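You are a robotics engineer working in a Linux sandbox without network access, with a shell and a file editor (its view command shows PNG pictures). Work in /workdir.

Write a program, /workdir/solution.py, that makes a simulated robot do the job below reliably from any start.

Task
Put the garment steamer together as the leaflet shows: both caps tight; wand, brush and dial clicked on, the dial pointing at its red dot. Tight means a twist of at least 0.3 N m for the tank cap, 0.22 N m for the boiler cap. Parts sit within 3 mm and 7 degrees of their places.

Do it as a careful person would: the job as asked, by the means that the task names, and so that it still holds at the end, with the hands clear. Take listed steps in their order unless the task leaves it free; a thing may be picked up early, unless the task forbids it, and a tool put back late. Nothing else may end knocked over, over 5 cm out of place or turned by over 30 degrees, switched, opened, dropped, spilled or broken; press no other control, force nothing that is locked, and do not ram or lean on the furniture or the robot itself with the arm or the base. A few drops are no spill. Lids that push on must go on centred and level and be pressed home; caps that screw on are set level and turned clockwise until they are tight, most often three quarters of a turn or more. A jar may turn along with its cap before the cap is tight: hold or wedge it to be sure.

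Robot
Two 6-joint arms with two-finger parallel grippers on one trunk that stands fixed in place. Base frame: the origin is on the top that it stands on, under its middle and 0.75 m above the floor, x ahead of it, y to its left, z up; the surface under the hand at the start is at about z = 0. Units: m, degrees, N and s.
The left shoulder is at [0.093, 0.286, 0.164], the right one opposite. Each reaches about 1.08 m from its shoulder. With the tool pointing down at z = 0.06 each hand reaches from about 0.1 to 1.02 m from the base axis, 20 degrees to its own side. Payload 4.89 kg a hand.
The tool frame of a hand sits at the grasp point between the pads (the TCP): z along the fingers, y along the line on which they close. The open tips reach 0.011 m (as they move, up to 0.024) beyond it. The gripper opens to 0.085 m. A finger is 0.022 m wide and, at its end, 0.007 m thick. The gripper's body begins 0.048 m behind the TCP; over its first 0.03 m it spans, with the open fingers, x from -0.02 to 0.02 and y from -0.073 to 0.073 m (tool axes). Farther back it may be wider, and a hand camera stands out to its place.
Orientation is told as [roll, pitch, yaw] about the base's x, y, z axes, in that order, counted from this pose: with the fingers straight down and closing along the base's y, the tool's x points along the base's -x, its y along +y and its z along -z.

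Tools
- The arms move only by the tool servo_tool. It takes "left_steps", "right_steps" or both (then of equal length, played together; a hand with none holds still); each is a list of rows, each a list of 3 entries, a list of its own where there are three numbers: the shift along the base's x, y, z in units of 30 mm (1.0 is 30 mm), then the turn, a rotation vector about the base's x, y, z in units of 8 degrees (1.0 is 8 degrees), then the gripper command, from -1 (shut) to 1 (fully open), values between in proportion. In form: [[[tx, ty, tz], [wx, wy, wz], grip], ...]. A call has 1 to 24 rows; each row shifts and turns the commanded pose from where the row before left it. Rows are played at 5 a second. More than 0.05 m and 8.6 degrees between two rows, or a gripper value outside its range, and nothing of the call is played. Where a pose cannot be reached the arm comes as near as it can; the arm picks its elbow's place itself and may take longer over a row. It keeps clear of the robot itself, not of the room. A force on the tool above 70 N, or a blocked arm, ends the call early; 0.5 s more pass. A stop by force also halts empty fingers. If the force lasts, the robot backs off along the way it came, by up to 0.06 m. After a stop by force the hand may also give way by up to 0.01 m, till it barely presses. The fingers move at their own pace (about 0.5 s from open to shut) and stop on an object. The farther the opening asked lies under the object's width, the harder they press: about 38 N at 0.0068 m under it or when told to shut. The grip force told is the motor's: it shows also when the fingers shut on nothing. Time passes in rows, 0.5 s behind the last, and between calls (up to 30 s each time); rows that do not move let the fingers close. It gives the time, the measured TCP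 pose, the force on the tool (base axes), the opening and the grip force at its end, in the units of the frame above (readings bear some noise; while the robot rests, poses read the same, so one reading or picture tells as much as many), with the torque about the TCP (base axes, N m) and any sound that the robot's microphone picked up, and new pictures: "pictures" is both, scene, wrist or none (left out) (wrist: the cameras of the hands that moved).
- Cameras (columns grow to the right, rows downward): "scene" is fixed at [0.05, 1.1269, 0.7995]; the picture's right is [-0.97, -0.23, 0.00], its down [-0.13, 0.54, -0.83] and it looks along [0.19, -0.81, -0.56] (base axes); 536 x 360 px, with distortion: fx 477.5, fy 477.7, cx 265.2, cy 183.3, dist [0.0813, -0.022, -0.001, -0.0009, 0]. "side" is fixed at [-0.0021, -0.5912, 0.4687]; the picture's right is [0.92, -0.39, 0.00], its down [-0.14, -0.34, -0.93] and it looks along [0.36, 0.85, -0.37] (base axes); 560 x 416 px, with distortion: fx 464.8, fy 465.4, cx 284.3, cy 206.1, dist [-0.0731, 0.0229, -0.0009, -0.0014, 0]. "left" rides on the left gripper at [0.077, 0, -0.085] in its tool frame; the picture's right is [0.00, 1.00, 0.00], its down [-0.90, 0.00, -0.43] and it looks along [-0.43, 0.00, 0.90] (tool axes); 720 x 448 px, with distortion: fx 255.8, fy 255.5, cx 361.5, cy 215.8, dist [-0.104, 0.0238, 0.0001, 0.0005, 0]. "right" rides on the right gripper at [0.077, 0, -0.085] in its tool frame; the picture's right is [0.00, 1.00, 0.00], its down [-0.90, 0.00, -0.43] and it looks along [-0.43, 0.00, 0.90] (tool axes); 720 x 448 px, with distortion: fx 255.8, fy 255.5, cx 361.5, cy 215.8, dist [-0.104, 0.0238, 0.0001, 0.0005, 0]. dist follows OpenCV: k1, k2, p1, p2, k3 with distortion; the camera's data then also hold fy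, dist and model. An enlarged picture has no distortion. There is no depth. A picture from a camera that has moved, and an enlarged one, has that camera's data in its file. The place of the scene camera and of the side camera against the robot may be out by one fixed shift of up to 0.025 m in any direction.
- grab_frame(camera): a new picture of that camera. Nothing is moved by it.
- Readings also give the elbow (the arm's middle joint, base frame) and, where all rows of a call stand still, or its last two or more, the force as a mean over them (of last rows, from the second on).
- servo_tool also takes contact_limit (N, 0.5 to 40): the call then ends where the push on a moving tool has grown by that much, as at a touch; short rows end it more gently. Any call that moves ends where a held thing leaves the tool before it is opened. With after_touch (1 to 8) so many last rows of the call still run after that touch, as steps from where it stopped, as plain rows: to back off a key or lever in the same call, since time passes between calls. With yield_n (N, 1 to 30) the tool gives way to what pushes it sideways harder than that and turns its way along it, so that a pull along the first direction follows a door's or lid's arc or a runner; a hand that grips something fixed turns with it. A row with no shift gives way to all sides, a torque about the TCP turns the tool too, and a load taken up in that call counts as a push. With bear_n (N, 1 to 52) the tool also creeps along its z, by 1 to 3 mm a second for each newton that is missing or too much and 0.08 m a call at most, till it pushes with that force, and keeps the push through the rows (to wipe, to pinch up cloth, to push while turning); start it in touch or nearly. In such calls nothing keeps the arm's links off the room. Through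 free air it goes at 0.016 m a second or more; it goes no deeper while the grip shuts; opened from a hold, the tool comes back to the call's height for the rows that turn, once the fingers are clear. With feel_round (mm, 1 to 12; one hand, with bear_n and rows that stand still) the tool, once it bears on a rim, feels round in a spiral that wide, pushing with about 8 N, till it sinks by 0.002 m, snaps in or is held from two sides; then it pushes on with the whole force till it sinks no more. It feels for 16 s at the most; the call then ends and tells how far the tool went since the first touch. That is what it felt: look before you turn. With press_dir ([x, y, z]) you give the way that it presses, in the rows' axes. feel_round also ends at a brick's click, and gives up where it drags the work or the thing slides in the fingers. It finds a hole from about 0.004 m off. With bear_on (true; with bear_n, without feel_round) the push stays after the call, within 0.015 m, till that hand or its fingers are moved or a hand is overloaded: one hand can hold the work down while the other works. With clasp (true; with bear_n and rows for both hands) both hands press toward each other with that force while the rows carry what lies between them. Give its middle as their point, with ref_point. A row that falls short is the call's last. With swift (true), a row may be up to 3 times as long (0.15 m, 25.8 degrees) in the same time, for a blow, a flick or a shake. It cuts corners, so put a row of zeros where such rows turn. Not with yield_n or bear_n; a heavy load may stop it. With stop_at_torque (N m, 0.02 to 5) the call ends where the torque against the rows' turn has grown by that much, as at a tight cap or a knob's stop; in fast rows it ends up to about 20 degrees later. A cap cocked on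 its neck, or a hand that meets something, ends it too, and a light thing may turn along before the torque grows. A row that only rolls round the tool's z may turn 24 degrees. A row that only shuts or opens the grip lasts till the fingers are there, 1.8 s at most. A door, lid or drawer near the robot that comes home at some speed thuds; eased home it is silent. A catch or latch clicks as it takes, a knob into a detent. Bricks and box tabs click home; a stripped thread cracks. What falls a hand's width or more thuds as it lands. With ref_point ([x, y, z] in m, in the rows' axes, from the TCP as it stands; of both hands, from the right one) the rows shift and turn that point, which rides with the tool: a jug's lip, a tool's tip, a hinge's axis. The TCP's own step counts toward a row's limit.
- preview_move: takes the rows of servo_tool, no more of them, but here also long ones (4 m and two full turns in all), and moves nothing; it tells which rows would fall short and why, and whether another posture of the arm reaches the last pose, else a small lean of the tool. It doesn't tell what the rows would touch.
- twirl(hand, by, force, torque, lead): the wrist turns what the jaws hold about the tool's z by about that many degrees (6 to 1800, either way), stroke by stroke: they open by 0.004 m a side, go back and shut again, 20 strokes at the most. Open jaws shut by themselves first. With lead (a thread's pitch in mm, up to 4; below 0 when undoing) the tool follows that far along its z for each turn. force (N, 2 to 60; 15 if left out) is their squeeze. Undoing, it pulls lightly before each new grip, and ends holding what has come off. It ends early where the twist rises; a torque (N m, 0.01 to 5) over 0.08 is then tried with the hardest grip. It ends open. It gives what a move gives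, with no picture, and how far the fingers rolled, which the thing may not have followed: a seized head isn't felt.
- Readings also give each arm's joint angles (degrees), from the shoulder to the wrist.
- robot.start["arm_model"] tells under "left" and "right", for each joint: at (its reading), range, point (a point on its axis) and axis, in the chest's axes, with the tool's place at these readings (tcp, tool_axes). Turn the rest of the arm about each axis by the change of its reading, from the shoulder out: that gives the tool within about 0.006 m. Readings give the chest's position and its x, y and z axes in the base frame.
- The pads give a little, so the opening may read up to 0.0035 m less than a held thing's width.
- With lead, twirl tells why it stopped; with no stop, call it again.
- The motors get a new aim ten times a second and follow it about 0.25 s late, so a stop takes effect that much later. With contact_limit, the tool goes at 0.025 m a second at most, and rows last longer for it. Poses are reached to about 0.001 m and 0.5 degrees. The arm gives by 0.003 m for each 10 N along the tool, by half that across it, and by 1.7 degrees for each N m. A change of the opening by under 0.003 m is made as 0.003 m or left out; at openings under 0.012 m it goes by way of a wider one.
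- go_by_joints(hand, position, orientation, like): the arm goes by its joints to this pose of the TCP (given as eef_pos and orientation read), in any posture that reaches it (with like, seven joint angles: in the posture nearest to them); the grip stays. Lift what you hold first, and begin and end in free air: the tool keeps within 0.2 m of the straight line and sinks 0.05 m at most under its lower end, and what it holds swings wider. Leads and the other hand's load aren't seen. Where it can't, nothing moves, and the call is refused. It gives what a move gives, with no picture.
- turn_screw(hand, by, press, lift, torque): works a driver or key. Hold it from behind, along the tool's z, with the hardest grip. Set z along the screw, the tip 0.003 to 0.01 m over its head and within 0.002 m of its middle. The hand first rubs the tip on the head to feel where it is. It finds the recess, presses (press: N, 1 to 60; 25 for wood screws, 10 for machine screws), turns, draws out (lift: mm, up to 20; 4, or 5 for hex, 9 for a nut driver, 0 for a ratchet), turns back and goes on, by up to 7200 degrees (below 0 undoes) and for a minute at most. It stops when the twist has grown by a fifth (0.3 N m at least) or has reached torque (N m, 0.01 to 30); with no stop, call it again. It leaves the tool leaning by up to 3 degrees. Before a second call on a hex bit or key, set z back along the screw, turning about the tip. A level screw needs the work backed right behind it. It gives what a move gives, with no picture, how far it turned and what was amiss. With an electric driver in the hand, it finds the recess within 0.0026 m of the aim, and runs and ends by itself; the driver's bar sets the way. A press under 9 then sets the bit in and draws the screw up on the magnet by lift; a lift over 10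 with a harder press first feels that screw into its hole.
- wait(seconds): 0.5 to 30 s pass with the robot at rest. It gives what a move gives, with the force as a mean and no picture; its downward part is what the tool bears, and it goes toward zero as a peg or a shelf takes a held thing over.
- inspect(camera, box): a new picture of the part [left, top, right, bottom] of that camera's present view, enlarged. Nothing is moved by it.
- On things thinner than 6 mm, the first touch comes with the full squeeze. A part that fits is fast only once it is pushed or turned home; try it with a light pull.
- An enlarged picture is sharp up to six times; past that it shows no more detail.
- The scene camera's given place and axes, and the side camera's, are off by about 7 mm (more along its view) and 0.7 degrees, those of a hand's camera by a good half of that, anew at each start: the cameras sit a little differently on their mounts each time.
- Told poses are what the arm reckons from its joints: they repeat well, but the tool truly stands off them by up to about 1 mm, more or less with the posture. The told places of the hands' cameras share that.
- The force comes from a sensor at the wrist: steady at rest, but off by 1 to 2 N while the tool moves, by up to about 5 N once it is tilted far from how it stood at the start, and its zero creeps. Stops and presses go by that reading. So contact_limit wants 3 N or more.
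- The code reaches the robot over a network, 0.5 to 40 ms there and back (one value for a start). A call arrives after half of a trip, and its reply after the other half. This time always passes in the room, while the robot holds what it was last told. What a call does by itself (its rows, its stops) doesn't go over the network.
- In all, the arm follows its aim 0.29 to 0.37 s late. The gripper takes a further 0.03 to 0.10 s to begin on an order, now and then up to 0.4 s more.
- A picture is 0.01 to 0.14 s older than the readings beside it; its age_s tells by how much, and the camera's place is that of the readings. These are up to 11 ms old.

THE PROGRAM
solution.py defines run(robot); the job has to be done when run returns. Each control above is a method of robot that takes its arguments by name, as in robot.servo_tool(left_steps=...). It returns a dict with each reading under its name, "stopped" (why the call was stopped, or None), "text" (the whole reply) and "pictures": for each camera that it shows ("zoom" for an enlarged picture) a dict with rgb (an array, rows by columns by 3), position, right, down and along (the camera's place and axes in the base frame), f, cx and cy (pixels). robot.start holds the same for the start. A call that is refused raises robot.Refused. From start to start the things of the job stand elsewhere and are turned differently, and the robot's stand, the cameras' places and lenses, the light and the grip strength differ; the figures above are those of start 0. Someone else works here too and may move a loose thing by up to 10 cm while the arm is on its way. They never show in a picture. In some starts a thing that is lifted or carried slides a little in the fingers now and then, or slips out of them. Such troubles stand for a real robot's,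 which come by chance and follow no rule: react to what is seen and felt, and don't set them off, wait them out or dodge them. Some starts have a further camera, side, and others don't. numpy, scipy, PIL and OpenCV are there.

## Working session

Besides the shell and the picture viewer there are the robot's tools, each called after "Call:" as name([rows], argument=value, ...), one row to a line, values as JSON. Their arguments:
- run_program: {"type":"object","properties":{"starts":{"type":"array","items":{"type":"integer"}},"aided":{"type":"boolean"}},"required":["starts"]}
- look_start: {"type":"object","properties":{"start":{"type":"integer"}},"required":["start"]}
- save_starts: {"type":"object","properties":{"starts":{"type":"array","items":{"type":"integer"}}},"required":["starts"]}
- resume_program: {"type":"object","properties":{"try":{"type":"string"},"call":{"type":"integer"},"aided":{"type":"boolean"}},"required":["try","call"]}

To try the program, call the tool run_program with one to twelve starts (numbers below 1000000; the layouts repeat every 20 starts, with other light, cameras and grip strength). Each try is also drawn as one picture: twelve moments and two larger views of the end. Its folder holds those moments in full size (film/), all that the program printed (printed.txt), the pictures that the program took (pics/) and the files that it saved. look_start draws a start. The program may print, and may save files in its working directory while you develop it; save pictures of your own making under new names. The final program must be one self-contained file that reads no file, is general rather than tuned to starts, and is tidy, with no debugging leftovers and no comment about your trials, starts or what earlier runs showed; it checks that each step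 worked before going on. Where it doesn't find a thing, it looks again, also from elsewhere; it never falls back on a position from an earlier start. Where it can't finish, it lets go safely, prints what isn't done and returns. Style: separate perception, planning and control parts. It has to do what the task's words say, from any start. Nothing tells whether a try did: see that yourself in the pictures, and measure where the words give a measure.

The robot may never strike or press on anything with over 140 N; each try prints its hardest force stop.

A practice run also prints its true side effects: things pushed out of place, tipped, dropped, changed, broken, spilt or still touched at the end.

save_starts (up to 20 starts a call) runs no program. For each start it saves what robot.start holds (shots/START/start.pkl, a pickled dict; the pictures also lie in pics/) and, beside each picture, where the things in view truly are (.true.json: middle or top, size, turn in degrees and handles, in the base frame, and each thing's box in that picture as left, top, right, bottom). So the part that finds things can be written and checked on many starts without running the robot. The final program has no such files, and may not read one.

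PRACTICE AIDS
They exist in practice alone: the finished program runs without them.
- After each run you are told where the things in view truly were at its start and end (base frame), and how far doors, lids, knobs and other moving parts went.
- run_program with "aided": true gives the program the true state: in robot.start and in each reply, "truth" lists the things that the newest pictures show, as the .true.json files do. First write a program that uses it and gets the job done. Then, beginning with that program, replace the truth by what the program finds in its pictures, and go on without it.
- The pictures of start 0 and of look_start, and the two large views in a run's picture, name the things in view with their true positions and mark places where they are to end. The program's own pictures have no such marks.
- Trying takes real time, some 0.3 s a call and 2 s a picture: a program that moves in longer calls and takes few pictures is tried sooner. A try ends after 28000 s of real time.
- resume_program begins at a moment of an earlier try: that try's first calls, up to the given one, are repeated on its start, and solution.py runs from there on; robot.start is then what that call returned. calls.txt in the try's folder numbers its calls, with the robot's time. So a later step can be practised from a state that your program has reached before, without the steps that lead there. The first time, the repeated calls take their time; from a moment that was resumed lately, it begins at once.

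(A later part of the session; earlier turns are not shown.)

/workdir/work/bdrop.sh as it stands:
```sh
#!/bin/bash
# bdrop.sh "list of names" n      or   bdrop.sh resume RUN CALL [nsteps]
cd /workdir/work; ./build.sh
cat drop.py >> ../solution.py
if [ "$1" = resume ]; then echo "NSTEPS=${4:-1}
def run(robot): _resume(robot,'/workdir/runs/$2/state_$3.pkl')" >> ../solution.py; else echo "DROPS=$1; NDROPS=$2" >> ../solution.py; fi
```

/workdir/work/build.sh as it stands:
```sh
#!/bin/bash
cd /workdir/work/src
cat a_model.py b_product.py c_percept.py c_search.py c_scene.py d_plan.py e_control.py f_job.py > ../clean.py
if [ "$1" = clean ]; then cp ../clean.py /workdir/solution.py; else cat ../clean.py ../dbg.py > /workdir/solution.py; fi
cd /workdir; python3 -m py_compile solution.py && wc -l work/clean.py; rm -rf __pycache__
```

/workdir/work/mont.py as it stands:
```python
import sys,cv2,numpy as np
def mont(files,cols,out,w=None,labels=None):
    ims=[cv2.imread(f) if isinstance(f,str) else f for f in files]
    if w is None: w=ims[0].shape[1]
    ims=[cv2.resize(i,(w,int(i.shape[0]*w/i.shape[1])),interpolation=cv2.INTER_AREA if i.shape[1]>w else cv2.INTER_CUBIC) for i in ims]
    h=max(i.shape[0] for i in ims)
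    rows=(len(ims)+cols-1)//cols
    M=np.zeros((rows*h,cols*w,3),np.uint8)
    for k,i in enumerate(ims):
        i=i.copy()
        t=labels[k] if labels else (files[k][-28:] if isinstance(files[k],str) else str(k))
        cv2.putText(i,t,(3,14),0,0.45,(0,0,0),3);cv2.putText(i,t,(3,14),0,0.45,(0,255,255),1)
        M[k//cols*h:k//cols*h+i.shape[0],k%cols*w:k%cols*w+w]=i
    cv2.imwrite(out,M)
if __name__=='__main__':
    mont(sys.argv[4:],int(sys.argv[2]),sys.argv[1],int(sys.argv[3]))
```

Call:
resume_program(try="029_start105", call=41)

```text
start 105: the program ran to its end; ended at 347 s after 101 calls; force stops 0; side effects: none; picture: runs/032_start105/film.png
truly, at the start (base frame, m): steamer base middle [0.242, 0.126, 0.036], turned -179.0 degrees; limescale trap middle [0.245, 0.328, 0.032], turned -90.0 degrees; seal ring middle [0.227, -0.088, 0.008], turned -93.0 degrees; water tank middle [0.415, 0.3, 0.045], turned -90.0 degrees; filter cartridge middle [0.33, 0.326, 0.039], turned -90.0 degrees; boiler cap middle [0.298, -0.075, 0.022], turned -93.0 degrees; steam dial middle [0.211, 0.282, 0.012], turned -140.0 degrees; tank cap middle [0.285, 0.28, 0.02], turned -90.0 degrees; steam wand middle [0.434, -0.097, 0.072], turned -93.0 degrees; fabric brush middle [0.366, -0.094, 0.013], turned -93.0 degrees; front flap middle [0.57, 0.533, 0.295], turned to 0.0 degrees (shut 0.0, open 90.0); front flap middle [0.575, 0.523, 0.379], turned to 0.0 degrees (shut 0.0, open 90.0); front flap middle [0.572, 0.537, 0.211], turned to 0.0 degrees (shut 0.0, open 90.0); front flap middle [0.569, 0.506, 0.462], turned to 0.0 degrees (shut 0.0, open 90.0); steamer leaflet middle [0.698, 0.104, 0.3], turned -90.0 degrees; front flap middle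 [0.578, 0.54, 0.127], turned to 0.0 degrees (shut 0.0, open 90.0)
truly, at the end (base frame, m): steamer base middle [0.242, 0.126, 0.036], turned -179.0 degrees; limescale trap middle [0.241, 0.288, 0.016], turned -34.0 degrees; seal ring middle [0.227, -0.088, 0.008], turned -93.0 degrees; water tank middle [0.415, 0.3, 0.045], turned -90.0 degrees; filter cartridge middle [0.33, 0.326, 0.039], turned -90.0 degrees; boiler cap middle [0.298, -0.075, 0.022], turned -93.0 degrees; steam dial middle [0.203, 0.291, 0.012], turned -140.0 degrees; tank cap middle [0.285, 0.28, 0.02], turned -90.0 degrees; steam wand middle [0.434, -0.097, 0.072], turned -93.0 degrees; fabric brush middle [0.366, -0.094, 0.013], turned -93.0 degrees; tank tray middle [0.325, 0.3, 0.012], turned -90.0 degrees; bagged navy top middle [0.317, 0.527, 0.032], turned -88.0 degrees; front flap middle [0.588, 0.161, 0.127], turned to 0.0 degrees (shut 0.0, open 90.0); front flap middle [0.581, 0.162, 0.043], turned to 0.0 degrees (shut 0.0, open 90.0); bagged checked shirt middle [0.372, 0.541, 0.013], turned -89.0 degrees; wand tray middle [0.335, -0.092, 0.011], turned -93.0 degrees
truly, parts that move: front flap turns from 0 (shut) to 90 (open) degrees: 0 at the start, 0 to 0 on the way, 0 at the end; front flap turns from 0 (shut) to 90 (open) degrees: 0 at the start, 0 to 0 on the way, 0 at the end; front flap turns from 0 (shut) to 90 (open) degrees: 0 at the start, 0 to 0 on the way, 0 at the end; front flap turns from 0 (shut) to 90 (open) degrees: 0 at the start, 0 to 0 on the way, 0 at the end; front flap turns from 0 (shut) to 90 (open) degrees: 0 at the start, 0 to 0 on the way, 0 at the end; front flap turns from 0 (shut) to 90 (open) degrees: 0 at the start, 0 to 0 on the way,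 0 at the end; front flap turns from 0 (shut) to 90 (open) degrees: 0 at the start, 0 to 0 on the way, 0 at the end; front flap turns from 0 (shut) to 90 (open) degrees: 0 at the start, 0 to 0 on the way, 0 at the end
126s #23 limescale trap: it is not properly in the fingers
235s #59 limescale trap: it is not properly in the fingers
332s #90 limescale trap: it cannot be reached
336s #93 limescale trap: it cannot be reached
340s #96 limescale trap: it cannot be reached
344s #99 limescale trap: it cannot be reached
346s #100 Stopped gave up on the limescale trap
```

```bash
cd /workdir; work/bdrop.sh resume 029_start106 203
```

```text
1656 work/clean.py
```

Call:
resume_program(try="029_start106", call=203)

```text
start 106: the program ran to its end; ended at 502 s after 63 calls; force stops 0; side effects: none; picture: runs/033_start106/film.png
truly, at the start (base frame, m): steamer base middle [0.306, 0.1, 0.036], turned -57.0 degrees; limescale trap middle [0.245, 0.328, 0.032], turned -90.0 degrees; seal ring middle [0.217, -0.1, 0.008], turned -90.0 degrees; water tank middle [0.415, 0.3, 0.045], turned -90.0 degrees; filter cartridge middle [0.33, 0.326, 0.039], turned -90.0 degrees; boiler cap middle [0.289, -0.1, 0.022], turned -90.0 degrees; steam dial middle [0.211, 0.282, 0.012], turned -140.0 degrees; tank cap middle [0.285, 0.28, 0.02], turned -90.0 degrees; steam wand middle [0.425, -0.1, 0.072], turned -90.0 degrees; fabric brush middle [0.357, -0.1, 0.013], turned -90.0 degrees; front flap middle [0.575, 0.523, 0.379], turned to 0.0 degrees (shut 0.0, open 90.0); front flap middle [0.569, 0.506, 0.462], turned to 0.0 degrees (shut 0.0, open 90.0); front flap middle [0.57, 0.533, 0.295], turned to 0.0 degrees (shut 0.0, open 90.0); steamer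 leaflet middle [0.69, 0.108, 0.3], turned -90.0 degrees; front flap middle [0.572, 0.537, 0.211], turned to 0.0 degrees (shut 0.0, open 90.0); front flap middle [0.569, 0.498, 0.546], turned to 0.0 degrees (shut 0.0, open 90.0)
truly, at the end (base frame, m): steamer base middle [0.306, 0.101, 0.036], turned -58.0 degrees; limescale trap middle [0.332, 0.101, 0.06], turned -108.0 degrees; seal ring middle [0.333, 0.101, 0.054], turned -63.0 degrees; water tank middle [0.274, 0.151, 0.091], turned -58.0 degrees; filter cartridge middle [0.273, 0.15, 0.112], turned 82.0 degrees; boiler cap middle [0.332, 0.1, 0.075], turned 115.0 degrees; steam dial middle [0.304, 0.047, 0.059], turned -58.0 degrees; tank cap middle [0.285, 0.28, 0.02], turned -90.0 degrees; steam wand middle [0.425, -0.1, 0.072], turned -90.0 degrees; fabric brush middle [0.357, -0.1, 0.013], turned -90.0 degrees; tank tray middle [0.325, 0.3, 0.012], turned -90.0 degrees; wand tray middle [0.325, -0.1, 0.011], turned -90.0 degrees; front flap middle [0.579, 0.165, 0.127], turned to 0.0 degrees (shut 0.0, open 90.0); front flap middle [0.573, 0.166, 0.043], turned to 0.0 degrees (shut 0.0, open 90.0); steamer leaflet middle [0.69, 0.108, 0.3], turned -90.0 degrees
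truly, parts that move: front flap turns from 0 (shut) to 90 (open) degrees: 0 at the start, 0 to 0 on the way, 0 at the end; front flap turns from 0 (shut) to 90 (open) degrees: 0 at the start, 0 to 0 on the way, 0 at the end; front flap turns from 0 (shut) to 90 (open) degrees: 0 at the start, 0 to 0 on the way, 0 at the end; front flap turns from 0 (shut) to 90 (open) degrees: 0 at the start, 0 to 0 on the way, 0 at the end; front flap turns from 0 (shut) to 90 (open) degrees: 0 at the start, 0 to 0 on the way, 0 at the end; front flap turns from 0 (shut) to 90 (open) degrees: 0 at the start, 0 to 0 on the way, 0 at the end; front flap turns from 0 (shut) to 90 (open) degrees: 0 at the start, 0 to 0 on the way, 0 at the end; dust flap turns from 0 (shut) to 60 (open) degrees: 0 at the start, 0 to 0 on the way, 0 at the end
filter fitted
```

```bash
cd /workdir; grep -v "    \. servo" runs/032_start105/log.txt | cut -c1-200 | head -40; sed -n 14,34p runs/032_start105/log.txt | grep servo | cut -c1-200
```

```text
  84.6 #14 survey 1 missing: []
  84.6 #14   found limescale trap (224.3 267.1 10.4 yaw 67.6 tilt 72.8) 0.55
  84.6 #14 hold limescale trap (224.3 267.1 10.4 yaw 67.6 tilt 72.8) lean 8 rest 83 depth 9 2s
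 119.2 #17 confirm limescale trap True (224.2 267.0 10.1 yaw 67.9 tilt 72.8) [0.7] o2  
 119.2 #17 hold limescale trap (224.2 267.0 10.1 yaw 67.9 tilt 72.8) lean 8 rest 83 depth 9 2s
 123.6 #21 confirm limescale trap True (224.2 266.5 11.7 yaw 68.0 tilt 72.8) [0.69, 0.73] o3  
 126.2 #23 >>> limescale trap: it is not properly in the fingers
 140.8 #37 survey 4 missing: ['limescale trap']
 140.8 #37   found dial (365.3 -127.0 1.1 yaw 0.0 tilt 0.0) 0.52
 190.3 #50 survey 5 missing: []
 190.3 #50   found limescale trap (220.2 268.0 10.5 yaw 64.1 tilt 72.5) 0.57
 190.3 #50   found dial (204.8 289.9 4.4 yaw -1.4 tilt 0.0) 0.52
 190.3 #50 hold limescale trap (220.2 268.0 10.5 yaw 64.1 tilt 72.5) lean 9 rest 83 depth 9 2s
 226.5 #53 confirm limescale trap True (220.0 267.7 10.4 yaw 64.5 tilt 72.5) [0.67] o6  
 226.5 #53 hold limescale trap (220.0 267.7 10.4 yaw 64.5 tilt 72.5) lean 9 rest 83 depth 9 2s
 231.1 #57 confirm limescale trap True (219.8 267.7 10.9 yaw 64.5 tilt 72.5) [0.64, 0.7] o7  
 234.6 #59 >>> limescale trap: it is not properly in the fingers
 250.2 #74 survey 8 missing: ['limescale trap']
 299.0 #87 survey 9 missing: []
 299.0 #87   found limescale trap (226.3 264.7 12.0 yaw 57.2 tilt 83.0) 0.56
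 299.0 #87 hold limescale trap (226.3 264.7 12.0 yaw 57.2 tilt 83.0) None 0s
 332.1 #90 confirm limescale trap True (226.1 264.8 12.5 yaw 56.9 tilt 83.0) [0.62] o10  
 332.1 #90 hold limescale trap (226.1 264.8 12.5 yaw 56.9 tilt 83.0) None 0s
 332.1 #90 >>> limescale trap: it cannot be reached
 334.9 #91 hold limescale trap (226.1 264.8 12.5 yaw 56.9 tilt 83.0) None 0s
 335.9 #93 confirm limescale trap True (226.2 264.8 12.5 yaw 57.0 tilt 83.0) [0.62] o11  
 335.9 #93 hold limescale trap (226.2 264.8 12.5 yaw 57.0 tilt 83.0) None 0s
 335.9 #93 >>> limescale trap: it cannot be reached
 338.7 #94 hold limescale trap (226.2 264.8 12.5 yaw 57.0 tilt 83.0) None 0s
 339.8 #96 confirm limescale trap True (226.3 264.6 12.6 yaw 56.9 tilt 83.0) [0.63] o12  
 339.8 #96 hold limescale trap (226.3 264.6 12.6 yaw 56.9 tilt 83.0) None 0s
 339.8 #96 >>> limescale trap: it cannot be reached
 342.6 #97 hold limescale trap (226.3 264.6 12.6 yaw 56.9 tilt 83.0) None 0s
 343.6 #99 confirm limescale trap True (226.3 264.7 12.7 yaw 57.0 tilt 83.0) [0.62] o13  
 343.6 #99 hold limescale trap (226.3 264.7 12.7 yaw 57.0 tilt 83.0) None 0s
 343.6 #99 >>> limescale trap: it cannot be reached
 346.4 #100 >>> Stopped gave up on the limescale trap
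 122.0 #18     . servo 1  [256.7, 344.5, 96.9] [-0.1, 0.1, 67.3] F [0.2, 0.3, 0.7] Tz 0.02 gap 24.3 0.0 
 122.8 #19     . servo 1  [241.7, 308.6, 97.4] [0.0, -8.6, 67.3] F [-0.4, 0.2, 0.2] Tz 0.01 gap 24.3 0.1 
 123.6 #20     . servo 1  [240.9, 308.5, 73.6] [0.1, -8.0, 67.6] F [-0.1, 0.1, 0.4] Tz 0.02 gap 24.8 0.0 
 125.2 #22     . servo 4 {'contact_limit': 6} [241.9, 311.2, 53.8] [0.1, -8.0, 68.0] F [0.2, 0.1, 0.5] Tz 0.02 gap 24.3 0.0 
 126.2 #23     . servo 1  [242.0, 311.3, 56.6] [0.1, -8.1, 68.0] F [-1.2, -1.0, 6.3] Tz 0.01 gap 1.1 0.1 
 128.7 #24     . servo 9 {'contact_limit': 10} [240.1, 305.1, 92.9] [0.1, -8.0, 68.0] F [0.0, 0.2, -0.2] Tz -0.01 gap 1.1 0.1 
 130.3 #25     . servo 5  [240.0, 305.5, 279.6] [0.1, -8.0, 68.0] F [-0.2, -0.1, -0.1] Tz -0.01 gap 1.1 0.1 
 132.9 #26     . servo 10  [299.5, 259.8, 278.9] [0.0, -0.1, 0.1] F [0.1, -0.1, 0.5] Tz 0.01 gap 1.1 0.0 
 134.4 #28     . servo 4  [400.7, 259.6, 279.7] [0.0, 0.0, 0.2] F [0.1, -0.3, 0.2] Tz 0.02 gap 1.1 0.2 
 136.2 #30     . servo 5  [399.7, 79.7, 279.8] [0.3, 0.0, 0.2] F [0.0, 0.1, 0.0] Tz 0.01 gap 1.1 0.1 
 137.6 #32     . servo 4  [299.5, 79.4, 280.0] [0.2, -0.1, -0.3] F [0.2, -0.6, 0.2] Tz 0.01 gap 1.1 0.1 
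 139.3 #34     . servo 5  [299.1, -100.7, 279.7] [0.1, 0.0, 0.1] F [-0.1, 0.0, 0.2] Tz 0.0 gap 1.1 0.0 
 140.8 #36     . servo 4  [400.2, -100.1, 279.7] [-0.1, 0.3, -0.1] F [0.0, 0.1, 0.2] Tz 0.0 gap 1.1 0.1 
 173.8 #38     . servo 12  [400.3, -100.1, 279.7] [0.0, 0.1, 90.0] F [0.0, -0.2, 0.0] Tz 0.01 gap 1.1 0.1 
 175.7 #40     . servo 6  [199.5, -99.8, 279.7] [-0.1, 0.2, 89.8] F [0.2, 0.0, 0.0] Tz 0.01 gap 1.1 0.0 
```

```bash
cd /workdir; python3 work/mont.py work/m.png 2 640 runs/032_start105/o002* runs/032_start105/o003* runs/032_start105/o007* runs/032_start105/o010*
```

```text
(no output)
```

View /workdir/work/m.png

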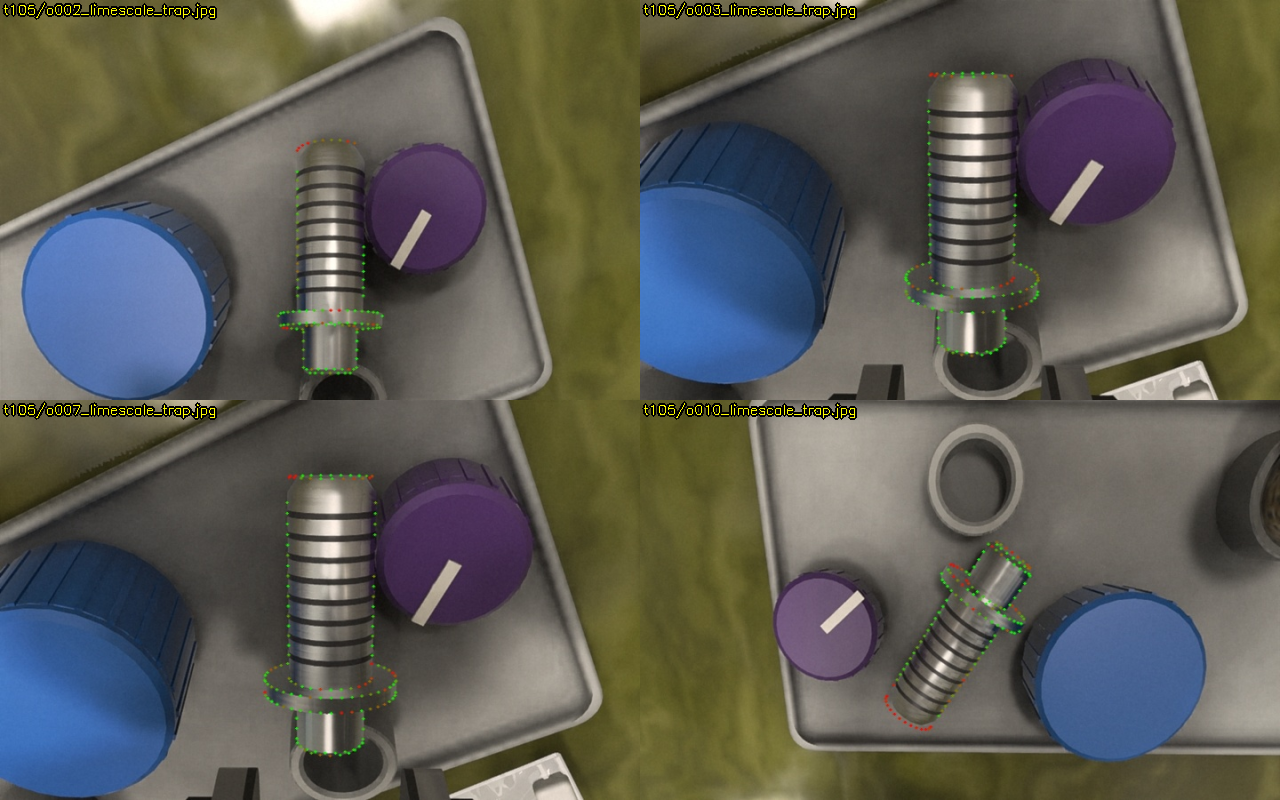

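```bash
cd /workdir; work/build.sh
```

```text
1656 work/clean.py
```

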